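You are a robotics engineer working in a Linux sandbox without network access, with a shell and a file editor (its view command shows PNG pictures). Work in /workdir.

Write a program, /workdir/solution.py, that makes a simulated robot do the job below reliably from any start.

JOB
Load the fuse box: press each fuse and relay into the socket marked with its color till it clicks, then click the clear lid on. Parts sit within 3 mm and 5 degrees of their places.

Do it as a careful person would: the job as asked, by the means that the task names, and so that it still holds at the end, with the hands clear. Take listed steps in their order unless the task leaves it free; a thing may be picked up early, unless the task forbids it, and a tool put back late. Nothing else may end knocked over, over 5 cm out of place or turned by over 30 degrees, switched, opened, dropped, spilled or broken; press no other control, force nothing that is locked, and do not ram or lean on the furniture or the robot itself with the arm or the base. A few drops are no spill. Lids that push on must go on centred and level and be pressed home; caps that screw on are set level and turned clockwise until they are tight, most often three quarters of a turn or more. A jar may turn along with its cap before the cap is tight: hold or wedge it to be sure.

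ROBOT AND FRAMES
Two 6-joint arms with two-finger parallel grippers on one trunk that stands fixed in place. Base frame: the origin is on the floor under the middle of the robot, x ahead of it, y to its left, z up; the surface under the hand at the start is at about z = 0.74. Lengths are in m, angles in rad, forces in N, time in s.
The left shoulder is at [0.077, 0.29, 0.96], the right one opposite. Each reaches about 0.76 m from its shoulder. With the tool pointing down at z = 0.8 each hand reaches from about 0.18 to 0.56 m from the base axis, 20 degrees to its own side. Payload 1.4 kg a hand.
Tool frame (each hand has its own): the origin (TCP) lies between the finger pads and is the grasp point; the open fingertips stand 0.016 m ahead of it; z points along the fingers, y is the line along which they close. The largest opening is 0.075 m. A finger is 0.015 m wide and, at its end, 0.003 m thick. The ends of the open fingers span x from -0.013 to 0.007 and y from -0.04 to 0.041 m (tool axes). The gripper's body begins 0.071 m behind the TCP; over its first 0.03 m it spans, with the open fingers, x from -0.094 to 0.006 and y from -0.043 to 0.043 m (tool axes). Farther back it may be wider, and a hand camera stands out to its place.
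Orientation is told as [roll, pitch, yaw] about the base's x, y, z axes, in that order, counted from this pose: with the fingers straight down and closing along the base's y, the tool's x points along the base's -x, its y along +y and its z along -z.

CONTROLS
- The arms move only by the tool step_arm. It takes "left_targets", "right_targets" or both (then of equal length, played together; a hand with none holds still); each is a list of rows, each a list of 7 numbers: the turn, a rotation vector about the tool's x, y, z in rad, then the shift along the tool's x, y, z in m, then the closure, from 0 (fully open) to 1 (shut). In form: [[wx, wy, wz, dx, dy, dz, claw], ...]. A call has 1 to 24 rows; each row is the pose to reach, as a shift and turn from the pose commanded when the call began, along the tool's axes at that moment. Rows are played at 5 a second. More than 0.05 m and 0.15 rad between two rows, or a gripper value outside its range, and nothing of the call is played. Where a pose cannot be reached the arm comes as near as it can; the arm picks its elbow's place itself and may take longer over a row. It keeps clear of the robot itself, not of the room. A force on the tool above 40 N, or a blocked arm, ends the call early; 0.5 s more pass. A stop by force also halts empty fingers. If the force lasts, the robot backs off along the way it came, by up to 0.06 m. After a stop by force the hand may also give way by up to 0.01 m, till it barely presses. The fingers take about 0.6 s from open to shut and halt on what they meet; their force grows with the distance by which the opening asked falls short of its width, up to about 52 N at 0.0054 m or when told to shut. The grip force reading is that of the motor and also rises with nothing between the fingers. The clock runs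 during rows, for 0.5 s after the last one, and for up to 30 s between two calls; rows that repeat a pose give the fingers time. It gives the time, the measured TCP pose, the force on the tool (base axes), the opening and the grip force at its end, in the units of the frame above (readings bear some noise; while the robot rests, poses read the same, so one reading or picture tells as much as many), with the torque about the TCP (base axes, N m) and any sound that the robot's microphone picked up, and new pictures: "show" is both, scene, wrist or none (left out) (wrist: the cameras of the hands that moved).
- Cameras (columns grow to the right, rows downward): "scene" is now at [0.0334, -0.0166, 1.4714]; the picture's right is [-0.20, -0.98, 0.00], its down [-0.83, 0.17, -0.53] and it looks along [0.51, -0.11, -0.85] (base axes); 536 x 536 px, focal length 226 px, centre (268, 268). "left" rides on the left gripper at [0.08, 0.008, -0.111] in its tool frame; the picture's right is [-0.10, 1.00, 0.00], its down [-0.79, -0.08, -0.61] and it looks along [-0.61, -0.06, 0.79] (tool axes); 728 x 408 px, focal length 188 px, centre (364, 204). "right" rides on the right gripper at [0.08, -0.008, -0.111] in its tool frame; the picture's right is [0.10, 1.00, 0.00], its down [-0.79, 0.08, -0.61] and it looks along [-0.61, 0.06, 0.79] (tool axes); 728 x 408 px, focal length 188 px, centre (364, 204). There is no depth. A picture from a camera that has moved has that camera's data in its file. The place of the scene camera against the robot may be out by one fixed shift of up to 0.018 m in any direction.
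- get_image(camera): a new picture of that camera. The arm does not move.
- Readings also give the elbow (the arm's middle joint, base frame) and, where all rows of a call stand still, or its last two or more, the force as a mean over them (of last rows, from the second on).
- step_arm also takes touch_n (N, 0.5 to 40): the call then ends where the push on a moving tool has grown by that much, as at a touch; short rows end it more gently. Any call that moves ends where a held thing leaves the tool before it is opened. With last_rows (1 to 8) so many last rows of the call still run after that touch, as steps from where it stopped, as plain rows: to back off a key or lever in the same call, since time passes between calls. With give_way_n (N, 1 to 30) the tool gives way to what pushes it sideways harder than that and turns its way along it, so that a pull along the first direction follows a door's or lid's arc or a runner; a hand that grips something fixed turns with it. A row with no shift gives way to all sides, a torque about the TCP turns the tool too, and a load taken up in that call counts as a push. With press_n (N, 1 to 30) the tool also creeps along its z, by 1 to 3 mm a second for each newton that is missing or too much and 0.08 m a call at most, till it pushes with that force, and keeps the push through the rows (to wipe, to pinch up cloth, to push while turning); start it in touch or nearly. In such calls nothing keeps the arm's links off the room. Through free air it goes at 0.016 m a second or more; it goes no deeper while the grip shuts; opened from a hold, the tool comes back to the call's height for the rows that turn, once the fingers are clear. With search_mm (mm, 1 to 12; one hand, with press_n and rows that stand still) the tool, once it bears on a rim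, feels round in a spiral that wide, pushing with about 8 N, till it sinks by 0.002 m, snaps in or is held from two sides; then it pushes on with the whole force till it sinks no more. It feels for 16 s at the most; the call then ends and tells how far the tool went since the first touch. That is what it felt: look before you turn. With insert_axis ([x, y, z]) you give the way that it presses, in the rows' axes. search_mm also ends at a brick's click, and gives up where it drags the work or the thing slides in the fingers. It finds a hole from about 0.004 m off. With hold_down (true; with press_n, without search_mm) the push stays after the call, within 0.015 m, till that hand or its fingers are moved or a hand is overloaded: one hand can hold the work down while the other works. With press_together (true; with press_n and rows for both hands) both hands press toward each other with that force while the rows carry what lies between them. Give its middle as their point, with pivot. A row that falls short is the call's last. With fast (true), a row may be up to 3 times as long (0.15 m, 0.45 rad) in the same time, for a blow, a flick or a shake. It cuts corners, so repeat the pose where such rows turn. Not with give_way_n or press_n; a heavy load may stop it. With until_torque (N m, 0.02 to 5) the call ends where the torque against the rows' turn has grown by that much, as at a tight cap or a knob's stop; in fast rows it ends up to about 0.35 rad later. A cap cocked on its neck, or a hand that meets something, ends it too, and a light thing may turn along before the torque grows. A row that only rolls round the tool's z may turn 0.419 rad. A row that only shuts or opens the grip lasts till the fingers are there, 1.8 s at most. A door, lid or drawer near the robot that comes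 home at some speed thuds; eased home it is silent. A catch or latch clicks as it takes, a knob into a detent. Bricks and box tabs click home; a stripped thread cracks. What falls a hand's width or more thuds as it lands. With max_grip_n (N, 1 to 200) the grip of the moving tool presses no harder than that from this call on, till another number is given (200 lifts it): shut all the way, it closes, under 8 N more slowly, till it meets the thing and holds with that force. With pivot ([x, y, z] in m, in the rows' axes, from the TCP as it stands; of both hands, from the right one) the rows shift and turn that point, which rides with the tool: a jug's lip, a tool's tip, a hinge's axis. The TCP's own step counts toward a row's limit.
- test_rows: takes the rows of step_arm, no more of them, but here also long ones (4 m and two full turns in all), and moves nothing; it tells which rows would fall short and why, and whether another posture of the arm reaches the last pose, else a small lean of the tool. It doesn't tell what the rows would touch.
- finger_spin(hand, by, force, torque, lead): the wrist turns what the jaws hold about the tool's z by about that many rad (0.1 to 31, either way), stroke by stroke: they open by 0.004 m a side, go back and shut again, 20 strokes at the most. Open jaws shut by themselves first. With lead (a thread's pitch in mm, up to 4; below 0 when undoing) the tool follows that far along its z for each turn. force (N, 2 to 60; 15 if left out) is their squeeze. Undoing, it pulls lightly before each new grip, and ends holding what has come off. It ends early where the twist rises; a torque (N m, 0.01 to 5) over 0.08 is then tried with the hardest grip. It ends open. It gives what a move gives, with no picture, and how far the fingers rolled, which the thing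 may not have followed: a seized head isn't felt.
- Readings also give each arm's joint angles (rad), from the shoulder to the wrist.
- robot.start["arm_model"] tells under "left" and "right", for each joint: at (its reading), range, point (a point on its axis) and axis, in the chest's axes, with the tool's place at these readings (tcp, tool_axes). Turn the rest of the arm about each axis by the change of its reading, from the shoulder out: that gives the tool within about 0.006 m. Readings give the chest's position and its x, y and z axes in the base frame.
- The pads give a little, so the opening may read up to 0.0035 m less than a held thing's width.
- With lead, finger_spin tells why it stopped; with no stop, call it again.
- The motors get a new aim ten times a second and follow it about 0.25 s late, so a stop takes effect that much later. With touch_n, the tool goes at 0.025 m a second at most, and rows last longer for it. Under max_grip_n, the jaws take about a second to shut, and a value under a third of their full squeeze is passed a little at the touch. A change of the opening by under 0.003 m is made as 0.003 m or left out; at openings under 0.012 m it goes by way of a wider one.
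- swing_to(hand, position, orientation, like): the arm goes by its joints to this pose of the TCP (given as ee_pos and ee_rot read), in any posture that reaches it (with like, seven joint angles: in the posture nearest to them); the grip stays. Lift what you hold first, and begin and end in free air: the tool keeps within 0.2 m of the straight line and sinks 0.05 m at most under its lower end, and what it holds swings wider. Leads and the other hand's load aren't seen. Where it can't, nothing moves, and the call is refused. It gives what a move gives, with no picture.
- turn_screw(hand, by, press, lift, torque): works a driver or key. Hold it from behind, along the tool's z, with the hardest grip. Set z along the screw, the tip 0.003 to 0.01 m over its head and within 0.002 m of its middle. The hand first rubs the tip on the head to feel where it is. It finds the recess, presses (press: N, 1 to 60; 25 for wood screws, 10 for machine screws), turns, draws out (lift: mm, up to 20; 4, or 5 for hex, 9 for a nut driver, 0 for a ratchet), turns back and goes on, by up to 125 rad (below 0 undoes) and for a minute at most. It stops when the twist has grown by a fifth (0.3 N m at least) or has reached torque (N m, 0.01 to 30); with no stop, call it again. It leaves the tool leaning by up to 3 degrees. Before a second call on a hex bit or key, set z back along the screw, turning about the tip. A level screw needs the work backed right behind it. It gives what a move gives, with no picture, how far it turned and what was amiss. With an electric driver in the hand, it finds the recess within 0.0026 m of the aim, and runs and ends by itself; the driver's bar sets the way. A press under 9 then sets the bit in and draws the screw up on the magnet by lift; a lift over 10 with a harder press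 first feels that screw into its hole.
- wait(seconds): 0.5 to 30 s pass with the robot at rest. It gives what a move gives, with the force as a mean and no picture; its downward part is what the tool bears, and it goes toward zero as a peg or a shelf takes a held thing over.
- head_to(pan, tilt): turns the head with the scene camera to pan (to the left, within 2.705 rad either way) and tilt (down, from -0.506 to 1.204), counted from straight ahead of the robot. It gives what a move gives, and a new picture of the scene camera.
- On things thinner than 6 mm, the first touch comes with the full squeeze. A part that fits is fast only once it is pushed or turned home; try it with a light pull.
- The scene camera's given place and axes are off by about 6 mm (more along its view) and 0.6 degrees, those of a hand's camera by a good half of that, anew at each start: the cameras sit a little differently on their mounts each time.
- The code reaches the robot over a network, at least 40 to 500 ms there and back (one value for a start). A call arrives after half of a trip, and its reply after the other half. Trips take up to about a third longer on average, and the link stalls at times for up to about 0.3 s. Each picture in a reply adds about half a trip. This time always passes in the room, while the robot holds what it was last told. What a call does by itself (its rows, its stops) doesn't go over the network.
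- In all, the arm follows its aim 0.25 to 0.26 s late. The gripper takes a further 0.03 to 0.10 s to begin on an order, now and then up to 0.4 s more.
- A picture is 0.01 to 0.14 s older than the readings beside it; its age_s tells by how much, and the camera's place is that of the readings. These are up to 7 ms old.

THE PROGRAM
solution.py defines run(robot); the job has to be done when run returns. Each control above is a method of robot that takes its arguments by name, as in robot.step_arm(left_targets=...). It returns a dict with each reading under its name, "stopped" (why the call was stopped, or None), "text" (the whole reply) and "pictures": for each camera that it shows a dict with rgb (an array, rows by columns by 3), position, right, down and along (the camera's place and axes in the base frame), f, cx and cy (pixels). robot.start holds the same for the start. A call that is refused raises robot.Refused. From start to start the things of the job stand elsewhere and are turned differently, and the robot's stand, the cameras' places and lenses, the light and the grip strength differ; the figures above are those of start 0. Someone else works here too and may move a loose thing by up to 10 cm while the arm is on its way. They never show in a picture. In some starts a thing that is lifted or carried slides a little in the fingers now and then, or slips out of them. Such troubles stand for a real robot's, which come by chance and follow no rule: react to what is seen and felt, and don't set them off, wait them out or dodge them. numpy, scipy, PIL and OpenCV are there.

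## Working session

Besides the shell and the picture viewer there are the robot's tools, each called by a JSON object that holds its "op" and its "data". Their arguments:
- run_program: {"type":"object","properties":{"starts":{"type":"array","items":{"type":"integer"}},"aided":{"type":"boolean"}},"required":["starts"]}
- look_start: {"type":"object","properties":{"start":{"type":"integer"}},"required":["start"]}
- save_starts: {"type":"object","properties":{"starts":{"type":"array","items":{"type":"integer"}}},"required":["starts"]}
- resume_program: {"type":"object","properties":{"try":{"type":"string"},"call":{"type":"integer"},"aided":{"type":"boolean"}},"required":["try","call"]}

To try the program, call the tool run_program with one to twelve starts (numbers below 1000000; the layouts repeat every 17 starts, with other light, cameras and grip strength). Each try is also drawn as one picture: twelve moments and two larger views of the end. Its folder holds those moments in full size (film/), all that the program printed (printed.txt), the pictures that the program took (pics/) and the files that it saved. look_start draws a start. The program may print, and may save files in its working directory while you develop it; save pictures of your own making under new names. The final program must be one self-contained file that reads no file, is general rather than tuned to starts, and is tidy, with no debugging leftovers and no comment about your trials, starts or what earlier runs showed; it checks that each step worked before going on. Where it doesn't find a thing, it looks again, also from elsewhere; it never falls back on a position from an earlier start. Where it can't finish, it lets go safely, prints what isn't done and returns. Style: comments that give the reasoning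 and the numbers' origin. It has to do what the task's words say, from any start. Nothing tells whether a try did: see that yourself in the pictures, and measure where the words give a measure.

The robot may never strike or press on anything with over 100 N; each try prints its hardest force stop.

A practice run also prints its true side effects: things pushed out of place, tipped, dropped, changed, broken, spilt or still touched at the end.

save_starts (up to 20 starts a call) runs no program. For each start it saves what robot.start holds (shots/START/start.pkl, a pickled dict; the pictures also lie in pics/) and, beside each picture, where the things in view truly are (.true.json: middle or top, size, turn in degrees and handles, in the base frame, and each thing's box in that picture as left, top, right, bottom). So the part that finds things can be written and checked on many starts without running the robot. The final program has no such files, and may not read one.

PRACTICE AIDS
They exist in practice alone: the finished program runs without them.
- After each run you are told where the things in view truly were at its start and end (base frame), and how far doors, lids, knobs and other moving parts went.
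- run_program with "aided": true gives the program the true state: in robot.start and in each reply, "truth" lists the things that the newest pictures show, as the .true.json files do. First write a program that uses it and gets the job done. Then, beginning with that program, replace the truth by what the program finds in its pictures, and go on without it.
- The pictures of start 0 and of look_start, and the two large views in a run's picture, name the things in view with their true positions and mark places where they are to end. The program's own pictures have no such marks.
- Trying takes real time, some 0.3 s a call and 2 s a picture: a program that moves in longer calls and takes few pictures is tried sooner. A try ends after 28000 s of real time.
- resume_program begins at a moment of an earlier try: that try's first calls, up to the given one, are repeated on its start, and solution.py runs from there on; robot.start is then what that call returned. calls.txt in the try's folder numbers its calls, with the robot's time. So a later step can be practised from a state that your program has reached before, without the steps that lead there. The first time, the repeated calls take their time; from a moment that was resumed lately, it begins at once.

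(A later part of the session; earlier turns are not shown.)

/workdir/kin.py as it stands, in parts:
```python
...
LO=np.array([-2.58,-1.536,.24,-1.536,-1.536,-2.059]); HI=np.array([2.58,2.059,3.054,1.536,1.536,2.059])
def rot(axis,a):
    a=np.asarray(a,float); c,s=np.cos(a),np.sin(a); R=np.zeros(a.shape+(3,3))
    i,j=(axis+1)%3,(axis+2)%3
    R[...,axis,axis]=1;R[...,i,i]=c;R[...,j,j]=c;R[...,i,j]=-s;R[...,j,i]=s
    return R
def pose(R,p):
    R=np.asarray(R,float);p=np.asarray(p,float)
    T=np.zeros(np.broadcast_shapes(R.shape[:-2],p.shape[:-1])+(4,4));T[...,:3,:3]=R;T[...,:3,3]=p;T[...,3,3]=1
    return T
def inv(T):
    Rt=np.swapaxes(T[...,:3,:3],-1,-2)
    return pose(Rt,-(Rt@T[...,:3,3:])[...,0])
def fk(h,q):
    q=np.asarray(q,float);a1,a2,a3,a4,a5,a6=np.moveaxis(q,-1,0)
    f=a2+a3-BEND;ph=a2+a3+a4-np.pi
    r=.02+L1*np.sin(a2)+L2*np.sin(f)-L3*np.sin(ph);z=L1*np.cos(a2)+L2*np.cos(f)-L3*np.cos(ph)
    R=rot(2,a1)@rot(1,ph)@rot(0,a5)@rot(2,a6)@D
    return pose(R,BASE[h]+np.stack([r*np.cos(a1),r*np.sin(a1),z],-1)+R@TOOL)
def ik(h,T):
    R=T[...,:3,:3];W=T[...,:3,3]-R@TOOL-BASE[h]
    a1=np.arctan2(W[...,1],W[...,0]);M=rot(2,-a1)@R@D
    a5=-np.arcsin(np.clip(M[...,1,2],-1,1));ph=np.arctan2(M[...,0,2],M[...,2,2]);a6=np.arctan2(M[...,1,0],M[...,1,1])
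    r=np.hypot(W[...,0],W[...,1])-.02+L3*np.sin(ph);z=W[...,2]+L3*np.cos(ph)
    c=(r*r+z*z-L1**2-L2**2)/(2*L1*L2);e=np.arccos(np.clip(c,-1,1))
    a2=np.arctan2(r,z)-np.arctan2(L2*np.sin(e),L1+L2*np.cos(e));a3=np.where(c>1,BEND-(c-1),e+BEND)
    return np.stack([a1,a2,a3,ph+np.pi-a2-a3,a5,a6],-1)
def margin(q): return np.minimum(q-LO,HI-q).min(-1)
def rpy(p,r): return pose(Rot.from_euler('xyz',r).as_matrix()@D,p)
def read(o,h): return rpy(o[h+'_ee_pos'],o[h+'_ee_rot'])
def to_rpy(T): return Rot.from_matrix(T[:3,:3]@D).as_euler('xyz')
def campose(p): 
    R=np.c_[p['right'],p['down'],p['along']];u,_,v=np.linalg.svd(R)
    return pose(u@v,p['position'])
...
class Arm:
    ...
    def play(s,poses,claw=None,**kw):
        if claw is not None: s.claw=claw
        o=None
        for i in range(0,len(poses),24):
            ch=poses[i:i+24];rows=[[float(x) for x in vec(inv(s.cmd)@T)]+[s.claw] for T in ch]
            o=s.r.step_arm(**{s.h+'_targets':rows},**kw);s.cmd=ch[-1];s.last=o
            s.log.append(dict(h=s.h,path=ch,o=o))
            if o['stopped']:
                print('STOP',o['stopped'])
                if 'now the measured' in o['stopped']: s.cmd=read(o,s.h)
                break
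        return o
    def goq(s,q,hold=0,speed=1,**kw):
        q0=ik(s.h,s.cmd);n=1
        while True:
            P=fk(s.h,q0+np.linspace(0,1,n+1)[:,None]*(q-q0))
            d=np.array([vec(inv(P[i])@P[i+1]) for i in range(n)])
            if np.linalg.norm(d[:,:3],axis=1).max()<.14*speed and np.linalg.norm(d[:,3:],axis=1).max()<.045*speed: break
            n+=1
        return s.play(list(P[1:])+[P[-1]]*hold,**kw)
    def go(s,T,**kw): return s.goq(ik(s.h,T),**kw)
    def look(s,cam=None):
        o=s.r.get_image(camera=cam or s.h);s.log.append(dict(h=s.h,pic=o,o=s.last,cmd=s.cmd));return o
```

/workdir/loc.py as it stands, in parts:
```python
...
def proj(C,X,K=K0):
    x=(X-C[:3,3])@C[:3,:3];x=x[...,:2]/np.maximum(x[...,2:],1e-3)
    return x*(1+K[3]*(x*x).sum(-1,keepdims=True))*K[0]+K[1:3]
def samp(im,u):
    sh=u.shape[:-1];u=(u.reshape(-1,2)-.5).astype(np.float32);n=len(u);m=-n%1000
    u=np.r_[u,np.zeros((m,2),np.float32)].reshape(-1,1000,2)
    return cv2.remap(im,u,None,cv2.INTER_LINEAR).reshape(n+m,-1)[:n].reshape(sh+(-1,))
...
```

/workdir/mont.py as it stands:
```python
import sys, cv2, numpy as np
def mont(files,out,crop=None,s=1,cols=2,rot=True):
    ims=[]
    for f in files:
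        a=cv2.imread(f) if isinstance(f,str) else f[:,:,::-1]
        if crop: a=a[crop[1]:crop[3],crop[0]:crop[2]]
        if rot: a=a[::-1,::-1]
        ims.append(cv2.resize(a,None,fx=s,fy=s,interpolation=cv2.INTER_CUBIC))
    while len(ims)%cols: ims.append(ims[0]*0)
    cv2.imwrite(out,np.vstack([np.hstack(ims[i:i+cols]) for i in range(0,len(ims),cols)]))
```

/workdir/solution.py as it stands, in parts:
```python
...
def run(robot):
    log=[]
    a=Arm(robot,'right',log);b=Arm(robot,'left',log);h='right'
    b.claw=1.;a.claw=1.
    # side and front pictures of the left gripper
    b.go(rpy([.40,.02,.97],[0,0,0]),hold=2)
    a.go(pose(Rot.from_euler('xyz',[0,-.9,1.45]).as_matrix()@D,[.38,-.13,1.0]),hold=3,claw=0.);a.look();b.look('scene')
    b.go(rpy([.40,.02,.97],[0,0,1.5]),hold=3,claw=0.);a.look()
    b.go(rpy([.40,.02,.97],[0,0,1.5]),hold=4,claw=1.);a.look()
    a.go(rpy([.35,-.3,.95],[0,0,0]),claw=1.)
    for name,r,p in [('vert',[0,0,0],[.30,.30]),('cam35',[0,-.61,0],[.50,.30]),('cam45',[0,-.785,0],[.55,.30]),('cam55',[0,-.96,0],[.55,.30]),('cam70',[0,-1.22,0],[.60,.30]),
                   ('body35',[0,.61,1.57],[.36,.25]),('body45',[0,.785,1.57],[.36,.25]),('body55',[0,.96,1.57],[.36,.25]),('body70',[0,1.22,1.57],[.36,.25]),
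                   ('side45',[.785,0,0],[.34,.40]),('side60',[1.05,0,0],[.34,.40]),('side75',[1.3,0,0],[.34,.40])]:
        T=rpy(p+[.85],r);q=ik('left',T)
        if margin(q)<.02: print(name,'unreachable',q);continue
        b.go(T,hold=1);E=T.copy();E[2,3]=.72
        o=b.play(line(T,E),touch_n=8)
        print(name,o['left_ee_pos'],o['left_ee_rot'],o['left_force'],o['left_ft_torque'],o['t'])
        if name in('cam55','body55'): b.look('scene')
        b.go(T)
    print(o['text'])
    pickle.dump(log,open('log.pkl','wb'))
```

```bash
cd /workdir; d=$(ls -d runs/*|tail -1); grep -v '^left_\|^right_\|^chest' $d/printed.txt | cut -c1-260|head -40; python3 -c "
from mont import *; import glob
f=sorted(glob.glob('$d/pics/*right.png'))[1:4]
mont(f,'v/a.png',s=1.3,cols=2)
"
```

```text
vert [0.3166, 0.5764, 0.7589] [0.021, -0.011, 0.002] [0.1, 0.6, 2.2] [0.03, 0.08, 0.01] 25.8
STOP stopped in row 11 (left hand): the force on the tool changed by as much as was asked; the commanded pose now lies on the row's line, as far along as the tool got
cam35 [0.5177, 0.5813, 0.808] [0.04, -0.635, -0.016] [0.0, 0.3, 0.1] [0.04, 0.03, 0.01] 33.9
STOP stopped in row 10 (left hand): the force on the tool changed by as much as was asked; the commanded pose now lies on the row's line, as far along as the tool got
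cam45 [0.5772, 0.5904, 0.8812] [0.12, -0.873, -0.082] [1.1, 0.3, 0.8] [0.03, -0.01, 0.03] 41.0
cam55 [0.5771, 0.59, 0.8918] [0.177, -1.042, -0.143] [2.2, 1.5, 0.7] [0.01, 0.08, 0.03] 49.4
STOP stopped in row 11 (left hand): the force on the tool changed by as much as was asked; the commanded pose now lies on the row's line, as far along as the tool got
cam70 [0.6285, 0.5925, 0.9536] [0.566, -1.338, -0.532] [1.0, 0.2, -0.3] [0.03, -0.03, 0.0] 56.9
body35 [0.466, 0.5588, 0.9797] [-0.521, -0.061, 0.972] [-2.4, -1.4, -0.4] [-0.03, 0.01, 0.0] 64.0
STOP stopped in row 3 (left hand): the force on the tool changed by as much as was asked; the commanded pose now lies on the row's line, as far along as the tool got
body45 [0.4056, 0.5318, 1.0385] [-0.513, -0.065, 0.979] [1.1, 2.6, 1.7] [-0.02, 0.01, -0.02] 67.9
STOP stopped in row 2 (left hand): the force on the tool changed by as much as was asked; the commanded pose now lies on the row's line, as far along as the tool got
body55 [0.3983, 0.5243, 1.0485] [-0.513, -0.07, 0.979] [2.2, 3.6, 2.1] [0.0, 0.0, 0.0] 71.1
body70 [0.3726, 0.5009, 1.0711] [-0.517, -0.08, 0.981] [-2.0, -1.5, -2.3] [0.03, -0.01, -0.03] 74.8
side45 [0.332, 0.5927, 1.1788] [2.075, -0.515, -0.613] [-2.1, -1.0, 0.8] [-0.02, 0.08, 0.03] 86.7
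side60 [0.2624, 0.5244, 1.2004] [2.176, -0.524, -0.613] [-2.3, -1.8, -1.6] [-0.01, 0.03, 0.06] 91.0
side75 [0.2302, 0.4887, 1.2134] [2.183, -0.529, -0.618] [-0.6, -0.5, 1.3] [-0.02, 0.06, 0.05] 96.3
t: 96.3
left hand out of reach, approached as far as the arm can: row 7 (row 7: joint 4 at its end (1 is at the shoulder); short by 0.011 m and 0.0 rad)
left joints allow a turn about the tool's z of: [0.0, -3.316]
head pan, tilt: [-0.281, 0.871]
```

View /workdir/v/a.png

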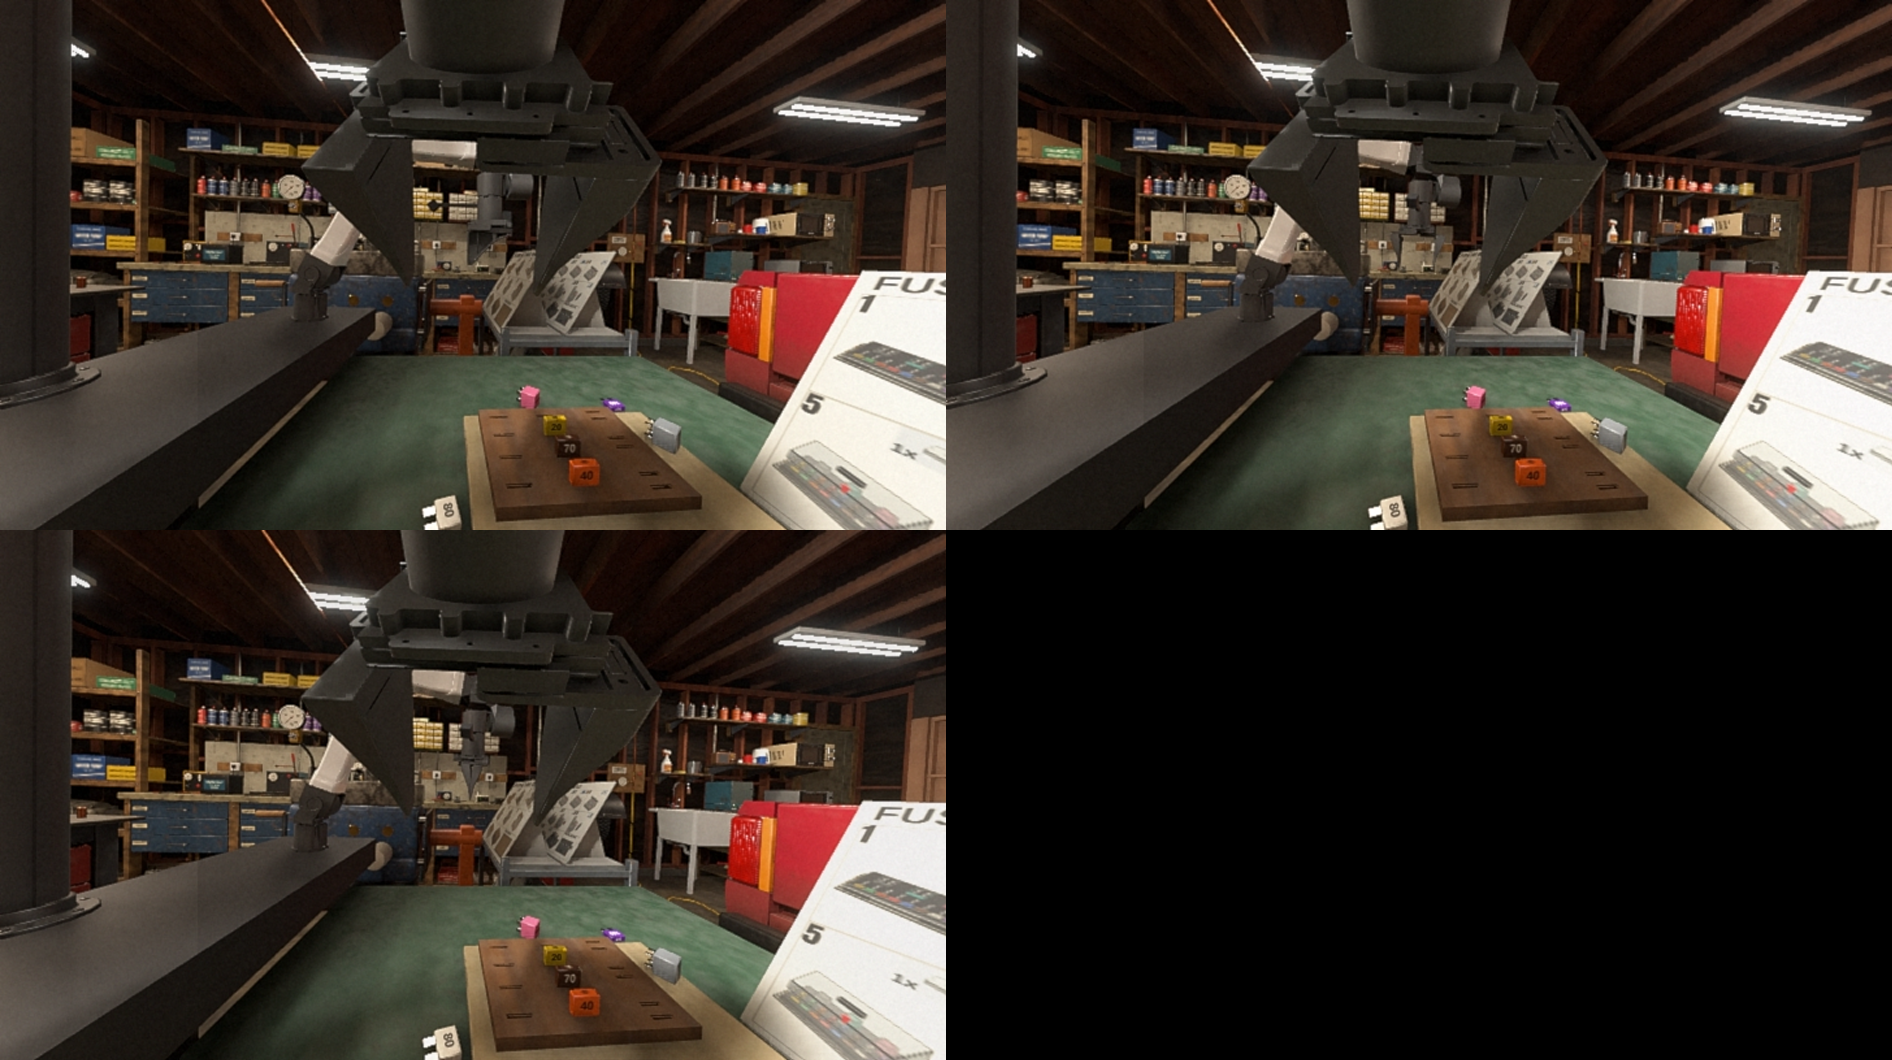

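```bash
cd /workdir; python3 -c "
from kin import *;import pickle,glob
log=pickle.load(open(sorted(glob.glob('runs/*/log.pkl'))[-1],'rb'))
for e in log[:12]:
    if 'path' in e: print(e['h'],len(e['path']),e['path'][-1][:3,3].round(3),e['o'][e['h']+'_ee_pos'],e['o']['t'],[l for l in e['o']['text'].split('\n') if not l.startswith(('left_','right_','chest','head','t:'))], [k for k in e['o'] if not k.startswith(('left_','right_','chest','head'))])
"
```

```text
left 14 [0.395 0.024 0.974] [0.4102, 0.2979, 1.005] 3.5 ['left hand out of reach, approached as far as the arm can: row 6 (row 6: joint 4 at its end (1 is at the shoulder); short by 0.039 m and 0.0 rad)', "left joints allow a turn about the tool's z of: [2.094, -2.094]"] ['stopped', 'text', 't', 'left hand out of reach, approached as far as the arm can', "left joints allow a turn about the tool's z of", 'truth', 'pictures']
right 16 [ 0.38 -0.13  1.  ] [0.3801, -0.1316, 0.9958] 7.4 ["right joints allow a turn about the tool's z of: [3.316, -0.873]"] ['stopped', 'text', 't', "right joints allow a turn about the tool's z of", 'truth', 'pictures']
left 14 [0.4  0.02 0.97] [0.4136, 0.2897, 0.9972] 11.2 ["left joints allow a turn about the tool's z of: [3.665, -0.524]"] ['stopped', 'text', 't', "left joints allow a turn about the tool's z of", 'truth', 'pictures']
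left 5 [0.4  0.02 0.97] [0.4136, 0.2898, 0.9973] 13.5 ["left joints allow a turn about the tool's z of: [3.665, -0.524]"] ['stopped', 'text', 't', "left joints allow a turn about the tool's z of", 'truth', 'pictures']
right 13 [ 0.35 -0.3   0.95] [0.3504, -0.2985, 0.9504] 16.9 ["right joints allow a turn about the tool's z of: [2.094, -2.094]"] ['stopped', 'text', 't', "right joints allow a turn about the tool's z of", 'truth', 'pictures']
left 12 [0.3  0.3  0.85] [0.3154, 0.5726, 0.8878] 20.0 ["left joints allow a turn about the tool's z of: [1.222, -2.967]"] ['stopped', 'text', 't', "left joints allow a turn about the tool's z of", 'truth', 'pictures']
left 13 [0.3  0.3  0.72] [0.3166, 0.5764, 0.7589] 25.8 ["left joints allow a turn about the tool's z of: [1.222, -2.967]"] ['stopped', 'text', 't', "left joints allow a turn about the tool's z of", 'truth', 'pictures']
left 4 [0.3  0.3  0.85] [0.3129, 0.5703, 0.8754] 27.3 ["left joints allow a turn about the tool's z of: [1.222, -2.967]"] ['stopped', 'text', 't', "left joints allow a turn about the tool's z of", 'truth', 'pictures']
```

```bash
cd /workdir; python3 - <<'EOF'
s=open('kin.py').read()
s=s.replace("""            if o['stopped']:
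                print('STOP',o['stopped'])
                if 'now the measured' in o['stopped']: s.cmd=read(o,s.h)
                break
""","""            if o['stopped'] or 'out of reach' in o['text']:
                print('STOP',[l[:200] for l in o['text'].split('\\n') if 'stopped' in l or 'out of reach' in l])
                s.sync(read(o,s.h))
                break
""").replace("    def goq(","""    def sync(s,T):
        try: s.last=s.r.swing_to(hand=s.h,position=list(T[:3,3]),orientation=list(to_rpy(T)));s.cmd=T
        except s.r.Refused as e: print('sync refused',e);s.cmd=T
    def goq(""").replace("        q0=ik(s.h,s.cmd);n=1\n","        q0=ik(s.h,s.cmd);n=1\n        assert margin(q)>0,q\n")
open('kin.py','w').write(s)
s=open('solution.py').read()
a=s.index("    b.go(rpy([.40,.02,.97],[0,0,0])");b=s.index("    for name,r,p")
s=s[:a]+"""    b.go(rpy([.42,.10,.97],[0,-.2,0]),hold=2)
    a.go(pose(Rot.from_euler('xyz',[0,-.3,1.45]).as_matrix()@D,[.40,-.02,.93]),hold=3,claw=0.);a.look()
    b.go(rpy([.42,.10,.97],[0,-.2,0])@pose(rot(2,-1.5),[0,0,0]),hold=3,claw=0.);a.look()
    b.go(b.cmd,hold=4,claw=1.);a.look()
    a.go(rpy([.35,-.3,.95],[0,0,0]),claw=1.)
"""+s[b:]
s=s.replace("    print(o['text'])\n","")
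open('solution.py','w').write(s)
EOF
python3 -c "
from kin import *
print(ik('left',rpy([.42,.10,.97],[0,-.2,0])),ik('left',rpy([.42,.10,.97],[0,-.2,0])@pose(rot(2,-1.5),[0,0,0])),ik('right',pose(Rot.from_euler('xyz',[0,-.3,1.45]).as_matrix()@D,[.40,-.02,.93])))"
```

```text
[-0.49545647  0.54608173  1.14977378  1.2692579   0.09459503  0.48708151] [-0.44185163  0.30608843  1.5260416   1.12823117  0.08505631  1.93411841] [0.67765942 0.59117284 1.2399068  1.09246457 0.20770834 0.74952408]
```

{"op": "run_program", "data": {"starts": [1], "aided": true}}

```text
start 1: the program ran to its end; ended at 122 s after 61 calls; force stops 0; side effects: none; picture: runs/007_start1/film.png
truly, at the start (base frame, m): yellow maxi fuse middle [0.515, 0.045, 0.774], turned -90.0 degrees; green maxi fuse middle [0.387, -0.205, 0.752], turned 179.0 degrees; orange maxi fuse middle [0.515, -0.029, 0.774], turned -90.0 degrees; red maxi fuse middle [0.381, -0.087, 0.751], turned 150.0 degrees; blue maxi fuse middle [0.382, -0.143, 0.752], turned 180.0 degrees; brown maxi fuse middle [0.515, 0.008, 0.774], turned -90.0 degrees; white maxi fuse middle [0.366, -0.032, 0.744], turned -168.0 degrees; purple maxi fuse middle [0.673, 0.152, 0.744], turned 96.0 degrees; horn relay middle [0.669, 0.04, 0.769], turned 129.0 degrees; fan relay middle [0.627, -0.122, 0.769], turned 121.0 degrees; pump relay middle [0.515, 0.161, 0.754], turned 50.0 degrees; fuse box lid middle [0.581, -0.548, 0.786], turned 117.0 degrees; black fuse panel middle [0.505, -0.23, 0.775], turned -90.0 degrees; fuse box parts board middle [0.545, -0.23, 0.754], turned -90.0 degrees; mailer leaflet middle [0.617, 0.66, 0.913], turned -90.0 degrees
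truly, at the end (base frame, m): yellow maxi fuse middle [0.515, 0.045, 0.774], turned -90.0 degrees; green maxi fuse middle [0.387, -0.205, 0.752], turned 179.0 degrees; orange maxi fuse middle [0.515, -0.029, 0.774], turned -90.0 degrees; red maxi fuse middle [0.381, -0.087, 0.751], turned 150.0 degrees; blue maxi fuse middle [0.382, -0.143, 0.752], turned 180.0 degrees; brown maxi fuse middle [0.515, 0.008, 0.774], turned -90.0 degrees; white maxi fuse middle [0.366, -0.032, 0.744], turned -168.0 degrees; purple maxi fuse middle [0.673, 0.152, 0.744], turned 96.0 degrees; horn relay middle [0.669, 0.04, 0.769], turned 129.0 degrees; fan relay middle [0.627, -0.122, 0.769], turned 121.0 degrees; pump relay middle [0.515, 0.161, 0.754], turned 50.0 degrees; fuse box lid middle [0.581, -0.548, 0.786], turned 117.0 degrees; black fuse panel middle [0.505, -0.23, 0.775], turned -90.0 degrees; fuse box parts board middle [0.545, -0.23, 0.754], turned -90.0 degrees; mailer leaflet middle [0.617, 0.66, 0.913], turned -90.0 degrees
e tool got"]
cam45 [0.5552, 0.2981, 0.7557] [-0.01, -0.799, 0.002] [0.2, 0.0, -0.3] [-0.01, 0.02, -0.02] 42.4
STOP ["stopped in row 12 (left hand): the force on the tool changed by as much as was asked; the commanded pose now lies on the row's line, as far along as the tool got"]
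cam55 [0.5512, 0.2987, 0.7543] [-0.003, -0.968, 0.0] [1.3, -0.3, 0.3] [0.0, 0.07, 0.0] 51.0
STOP ["stopped in row 8 (left hand): the force on the tool changed by as much as was asked; the commanded pose now lies on the row's line, as far along as the tool got"]
cam70 [0.5967, 0.2985, 0.7917] [-0.009, -1.207, 0.007] [-0.6, -1.0, 0.6] [-0.01, 0.1, 0.02] 58.0
STOP ["stopped in row 11 (left hand): the force on the tool changed by as much as was asked; the commanded pose now lies on the row's line, as far along as the tool got"]
body35 [0.3594, 0.2498, 0.7616] [0.007, 0.619, 1.576] [1.9, 1.0, -2.0] [-0.03, 0.01, 0.0] 69.5
STOP ["stopped in row 10 (left hand): the force on the tool changed by as much as was asked; the commanded pose now lies on the row's line, as far along as the tool got"]
body45 [0.357, 0.2492, 0.7699] [0.019, 0.779, 1.581] [0.5, 0.5, 0.6] [0.0, 0.05, 0.01] 77.0
STOP ["stopped in row 8 (left hand): the force on the tool changed by as much as was asked; the commanded pose now lies on the row's line, as far along as the tool got"]
body55 [0.3579, 0.2492, 0.7882] [0.037, 0.956, 1.597] [0.9, 1.0, 0.5] [0.0, 0.06, -0.02] 83.9
STOP ["stopped in row 6 (left hand): the force on the tool changed by as much as was asked; the commanded pose now lies on the row's line, as far along as the tool got"]
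body70 [0.3578, 0.2494, 0.8128] [0.1, 1.227, 1.663] [2.2, 0.6, 1.5] [0.28, 0.16, -0.04] 90.2
STOP ["stopped in row 13 (left hand): the force on the tool changed by as much as was asked; the commanded pose now lies on the row's line, as far along as the tool got"]
side45 [0.3384, 0.4027, 0.7351] [0.801, 0.005, 0.002] [-0.2, -0.3, -0.8] [0.07, -0.01, -0.01] 102.4
STOP ["stopped in row 13 (left hand): the force on the tool changed by as much as was asked; the commanded pose now lies on the row's line, as far along as the tool got"]
side60 [0.3372, 0.4013, 0.7414] [1.051, 0.01, 0.003] [0.1, 0.6, -1.1] [0.01, 0.01, -0.01] 111.4
STOP ["stopped in row 11 (left hand): the force on the tool changed by as much as was asked; the commanded pose now lies on the row's line, as far along as the tool got"]
side75 [0.3378, 0.4007, 0.773] [1.298, 0.031, 0.009] [0.4, -0.8, 0.2] [-0.03, 0.08, 0.0] 119.8
```

```bash
cd /workdir; d=$(ls -d runs/*|tail -1); grep -v '^STOP' $d/printed.txt | cut -c1-260|head -40; python3 -c "
from mont import *; import glob
f=sorted(glob.glob('$d/pics/*right.png'))[1:4]
mont(f,'v/a.png',s=1.6,cols=3,crop=(170,80,560,408))
"
```

```text
sync refused it found no way there; nothing moved
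vert [0.3033, 0.2986, 0.7559] [-0.005, -0.019, 0.01] [0.3, 0.4, 0.3] [0.04, 0.06, -0.03] 24.6
cam35 [0.5022, 0.2983, 0.7565] [-0.009, -0.616, 0.001] [-0.6, -0.8, 0.3] [0.01, 0.0, 0.02] 33.7
cam45 [0.5552, 0.2981, 0.7557] [-0.01, -0.799, 0.002] [0.2, 0.0, -0.3] [-0.01, 0.02, -0.02] 42.4
cam55 [0.5512, 0.2987, 0.7543] [-0.003, -0.968, 0.0] [1.3, -0.3, 0.3] [0.0, 0.07, 0.0] 51.0
cam70 [0.5967, 0.2985, 0.7917] [-0.009, -1.207, 0.007] [-0.6, -1.0, 0.6] [-0.01, 0.1, 0.02] 58.0
body35 [0.3594, 0.2498, 0.7616] [0.007, 0.619, 1.576] [1.9, 1.0, -2.0] [-0.03, 0.01, 0.0] 69.5
body45 [0.357, 0.2492, 0.7699] [0.019, 0.779, 1.581] [0.5, 0.5, 0.6] [0.0, 0.05, 0.01] 77.0
body55 [0.3579, 0.2492, 0.7882] [0.037, 0.956, 1.597] [0.9, 1.0, 0.5] [0.0, 0.06, -0.02] 83.9
body70 [0.3578, 0.2494, 0.8128] [0.1, 1.227, 1.663] [2.2, 0.6, 1.5] [0.28, 0.16, -0.04] 90.2
side45 [0.3384, 0.4027, 0.7351] [0.801, 0.005, 0.002] [-0.2, -0.3, -0.8] [0.07, -0.01, -0.01] 102.4
side60 [0.3372, 0.4013, 0.7414] [1.051, 0.01, 0.003] [0.1, 0.6, -1.1] [0.01, 0.01, -0.01] 111.4
side75 [0.3378, 0.4007, 0.773] [1.298, 0.031, 0.009] [0.4, -0.8, 0.2] [-0.03, 0.08, 0.0] 119.8
```

View /workdir/v/a.png

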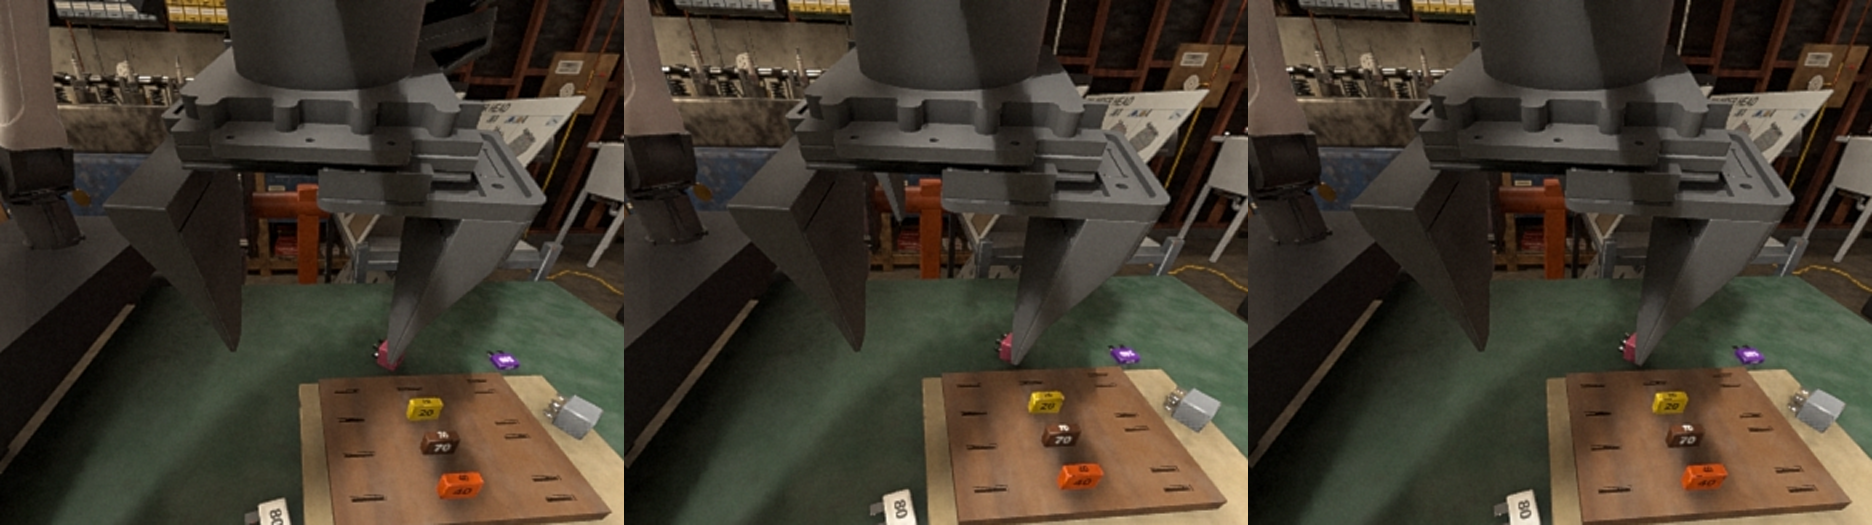

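```bash
cd /workdir
cat > solution.py <<'EOF'
import sys,pickle; sys.path.insert(0,'/workdir')
from kin import *
from scipy.optimize import minimize
np.set_printoptions(precision=3,suppress=True,linewidth=200)
def run(robot):
    log=[];rng=np.random.default_rng(0)
    a=Arm(robot,'right',log);b=Arm(robot,'left',log)
    M=inv(read(robot.start,'right'))@campose(robot.start['pictures']['right'])
    TL=rpy([.42,.10,.93],[0,-.1,0]);b.go(TL,hold=2)
    def view(TL,d):
        tgt=(TL@[-.02,0,-.035,1])[:3];want=tgt+TL[:3,:3]@d
        Q=rng.uniform(LO+.1,HI-.1,(60000,6));Q[:,0]=rng.uniform(0,1,60000);T=fk('right',Q)
        def cost(Q):
            T=fk('right',Q);C=T@M;x=(inv(C)@np.r_[tgt,1]);u=x[...,:2]/abs(x[...,2:3])*188.5
            return ((C[...,:3,3]-want)**2).sum(-1)*1e4+((u[...,0])/40)**2+((u[...,1]+95)/15)**2+(x[...,2]<0)*1e3+np.maximum(0,.9-T[...,2,3])*300+np.maximum(0,.1-margin(Q))*300
        r=min((minimize(cost,q) for q in Q[np.argsort(cost(Q))[:4]]),key=lambda r:r.fun);print(r.fun,r.x,fk('right',r.x)[:3,3]);return r.x
    q=view(TL,[0,-.21,0]);q1=q.copy();q1[0]-=.3;a.goq(q1);a.goq(q,hold=2);a.look()
    b.go(TL,hold=4,claw=1);a.look()
    TL2=TL@pose(rot(2,-np.pi/2),[0,0,0]);TL2[:3,3]+=(TL@[-.02,0,0,1]-TL2@[-.02,0,0,1])[:3]
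    a.goq(q1);b.go(TL2,hold=2,claw=0.);a.goq(q,hold=2);a.look();b.go(TL2,hold=4,claw=.6);a.look()
    a.goq(q1)
    # hand-over closeness
    P=np.array([.45,.0,.95])
    RA=rot(0,-.8)@rot(2,-np.pi/2)@D   # closing along x, pointing to -y and down
    RB=rot(0,.8)@D
    b.go(pose(RA,P),hold=2,claw=.6)
    S=pose(RB,P-RB[:,2]*.12);print(ik('right',S),ik('right',pose(RB,P)));a.go(S,hold=2,claw=.65)
    rows=[[0,0,0,0,0,.006*(i+1),.65] for i in range(22)]
    print(robot.test_rows(right_targets=rows)['text'])
    o=a.play([S@pose(np.eye(3),[0,0,.006*(i+1)]) for i in range(17)],touch_n=8);print(o['right_ee_pos'],o['left_ee_pos'])
    a.look();b.look();a.look('scene')
    pickle.dump(log,open('log.pkl','wb'))
EOF
```

```text
(no output)
```

{"op": "run_program", "data": {"starts": [9], "aided": true}}

```text
start 9: the program ran to its end; ended at 39 s after 23 calls; force stops 0; side effects: none; picture: runs/008_start9/film.png
truly, at the start (base frame, m): yellow maxi fuse middle [0.515, 0.195, 0.774], turned -90.0 degrees; green maxi fuse middle [0.369, -0.026, 0.744], turned -110.0 degrees; orange maxi fuse middle [0.627, 0.045, 0.759], turned -49.0 degrees; red maxi fuse middle [0.359, 0.113, 0.744], turned -7.0 degrees; blue maxi fuse middle [0.376, 0.171, 0.744], turned -58.0 degrees; brown maxi fuse middle [0.651, 0.207, 0.759], turned 9.0 degrees; white maxi fuse middle [0.397, 0.064, 0.759], turned -165.0 degrees; horn relay middle [0.647, 0.151, 0.769], turned -100.0 degrees; fan relay middle [0.597, 0.12, 0.776], turned -90.0 degrees; pump relay middle [0.523, 0.31, 0.754], turned 82.0 degrees; fuse box lid middle [0.497, -0.365, 0.786], turned 79.0 degrees; black fuse panel middle [0.505, -0.08, 0.775], turned -90.0 degrees; fuse box parts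 board middle [0.545, -0.08, 0.754], turned -90.0 degrees
truly, at the end (base frame, m): yellow maxi fuse middle [0.515, 0.195, 0.774], turned -90.0 degrees; green maxi fuse middle [0.369, -0.026, 0.744], turned -110.0 degrees; orange maxi fuse middle [0.627, 0.045, 0.759], turned -49.0 degrees; red maxi fuse middle [0.359, 0.113, 0.744], turned -7.0 degrees; blue maxi fuse middle [0.376, 0.171, 0.744], turned -58.0 degrees; white maxi fuse middle [0.397, 0.064, 0.759], turned -165.0 degrees; purple maxi fuse middle [0.612, 0.278, 0.744], turned 8.0 degrees; horn relay middle [0.647, 0.151, 0.769], turned -100.0 degrees; fan relay middle [0.597, 0.12, 0.776], turned -90.0 degrees; pump relay middle [0.523, 0.31, 0.754], turned 82.0 degrees; fuse box lid middle [0.497, -0.365, 0.786], turned 79.0 degrees; black fuse panel middle [0.505, -0.08, 0.775], turned -90.0 degrees; fuse box parts board middle [0.545, -0.08, 0.754], turned -90.0 degrees; fuse box leaflet middle [0.81, -0.08, 0.873], turned -90.0 degrees
3.9295370898754083e-13 [0.368 0.442 1.625 0.035 1.2   0.168] [0.45  0.014 1.026]
[ 0.215  0.659  0.939  1.327  0.777 -0.303] [ 0.395  0.709  1.203  0.852  0.724 -0.539]
every row is in reach
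[0.4502, -0.0147, 0.9714] [0.4485, 0.0043, 0.9515]
```

```bash
cd /workdir; d=$(ls -d runs/*|tail -1); python3 -c "
from mont import *; import glob
f=sorted(glob.glob('$d/pics/*right.png'))[1:]+sorted(glob.glob('$d/pics/*left.png'))[1:]
mont(f,'v/a.png',s=2,cols=3,crop=(220,0,510,250))
"
```

```text
(no output)
```

View /workdir/v/a.png

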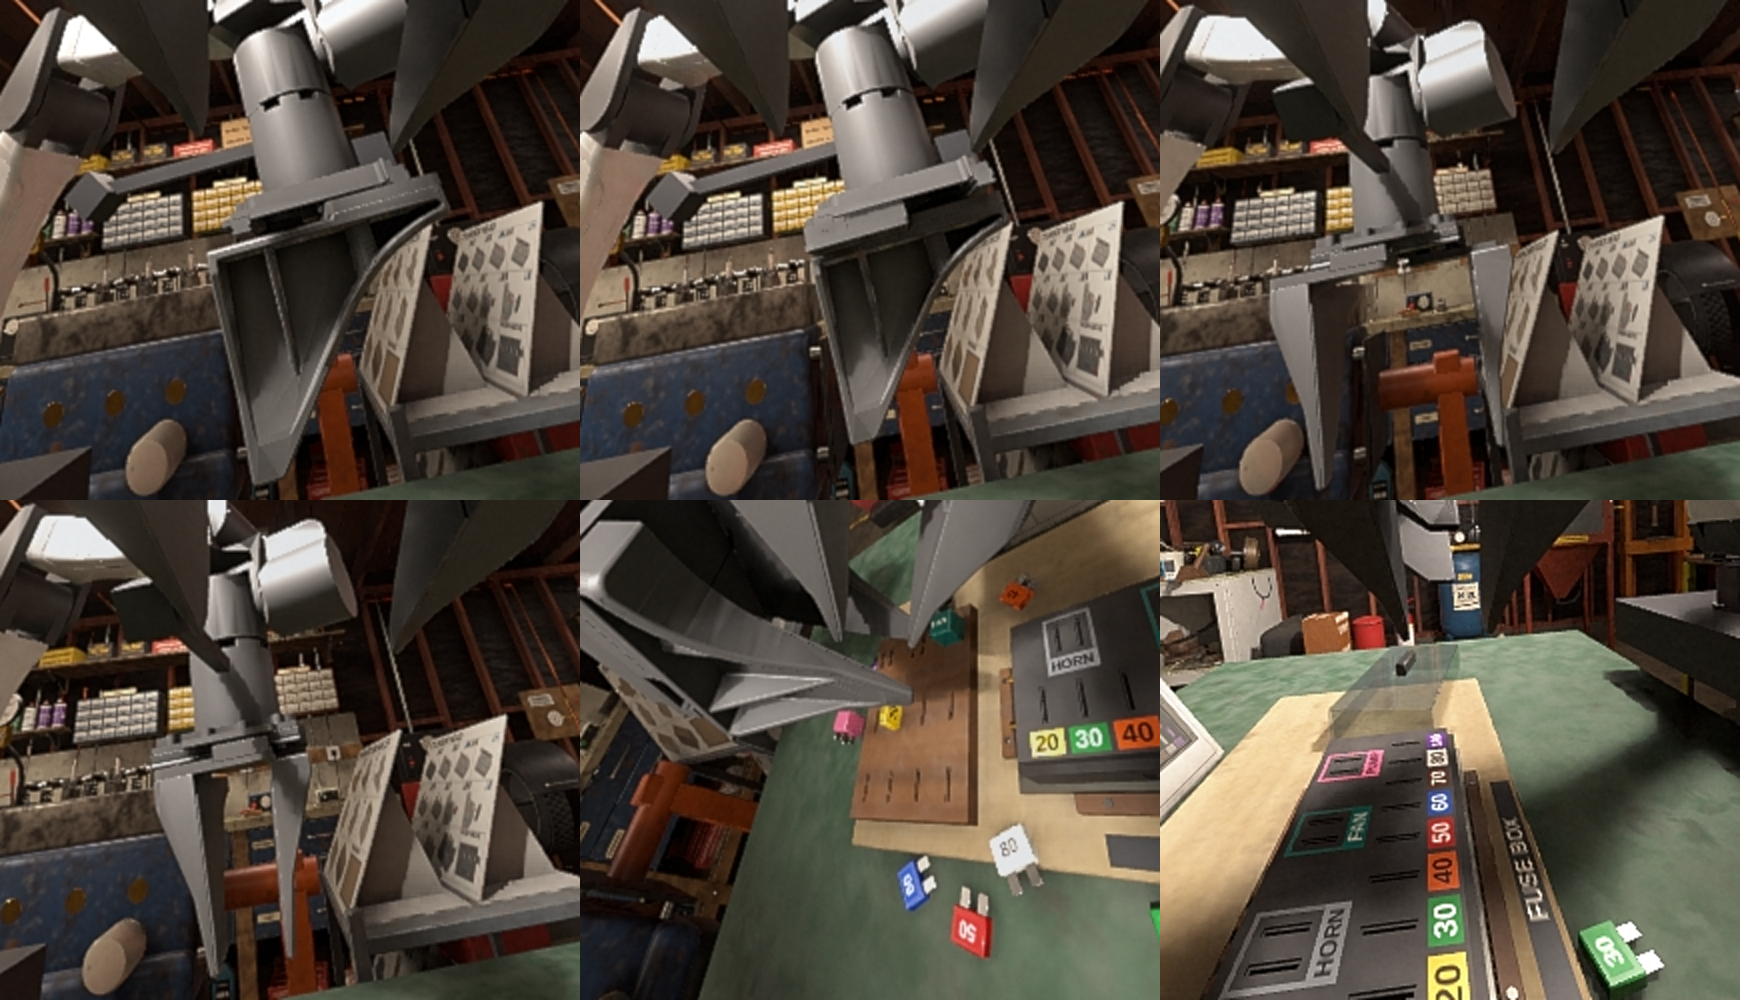

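```bash
cd /workdir; cat > /tmp/i.py <<'EOF'
import sys;sys.path.insert(0,'/workdir')
from loc import *;import pickle,glob
log=pickle.load(open(sorted(glob.glob('runs/*/log.pkl'))[-1],'rb'))
pics=[(e,[l for l in log[:i] if 'path' in l][-1]['o']) for i,e in enumerate(log) if 'pic' in e]
def rect(k,axis,val,a0,a1,z0,z1,s=4000):
    e,o=pics[k];p=e['pic']['pictures']['right'];C=inv(read(o,'left'))@campose(p)
    a=a0+(np.arange(int((a1-a0)*s))+.5)/s;z=z0+(np.arange(int((z1-z0)*s))+.5)/s
    A,Z=np.meshgrid(a,z);X=np.stack([A,A*0+val,Z] if axis==0 else [A*0+val,A,Z],-1)
    im=samp(p['rgb'].astype(np.float32),proj(C,X));im=((im/255)**.6*255).astype(np.uint8)[:,:,::-1].copy()
    for v in np.arange(np.ceil(z0*100)*10,z1*1000,10):
        r=int((v/1000-z0)*s);cv2.line(im,(0,r),(14,r),(0,255,255));cv2.putText(im,'%d'%v,(16,r+4),0,.4,(0,255,255))
        for w in np.arange(np.ceil(a0*100)*10,a1*1000,10): cv2.circle(im,(int((w/1000-a0)*s),r),1,(0,255,0),-1)
    for v in np.arange(np.ceil(a0*100)*10,a1*1000,10):
        c=int((v/1000-a0)*s);cv2.putText(im,'%d'%v,(c-12,im.shape[0]-6),0,.4,(0,255,255))
    return im
cv2.imwrite('v/a.png',np.hstack([rect(1,0,-.004,-.12,.12,-.16,.03),rect(2,1,.007,-.08,.08,-.16,.03)]))
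EOF
python3 /tmp/i.py
```

```text
(no output)
```

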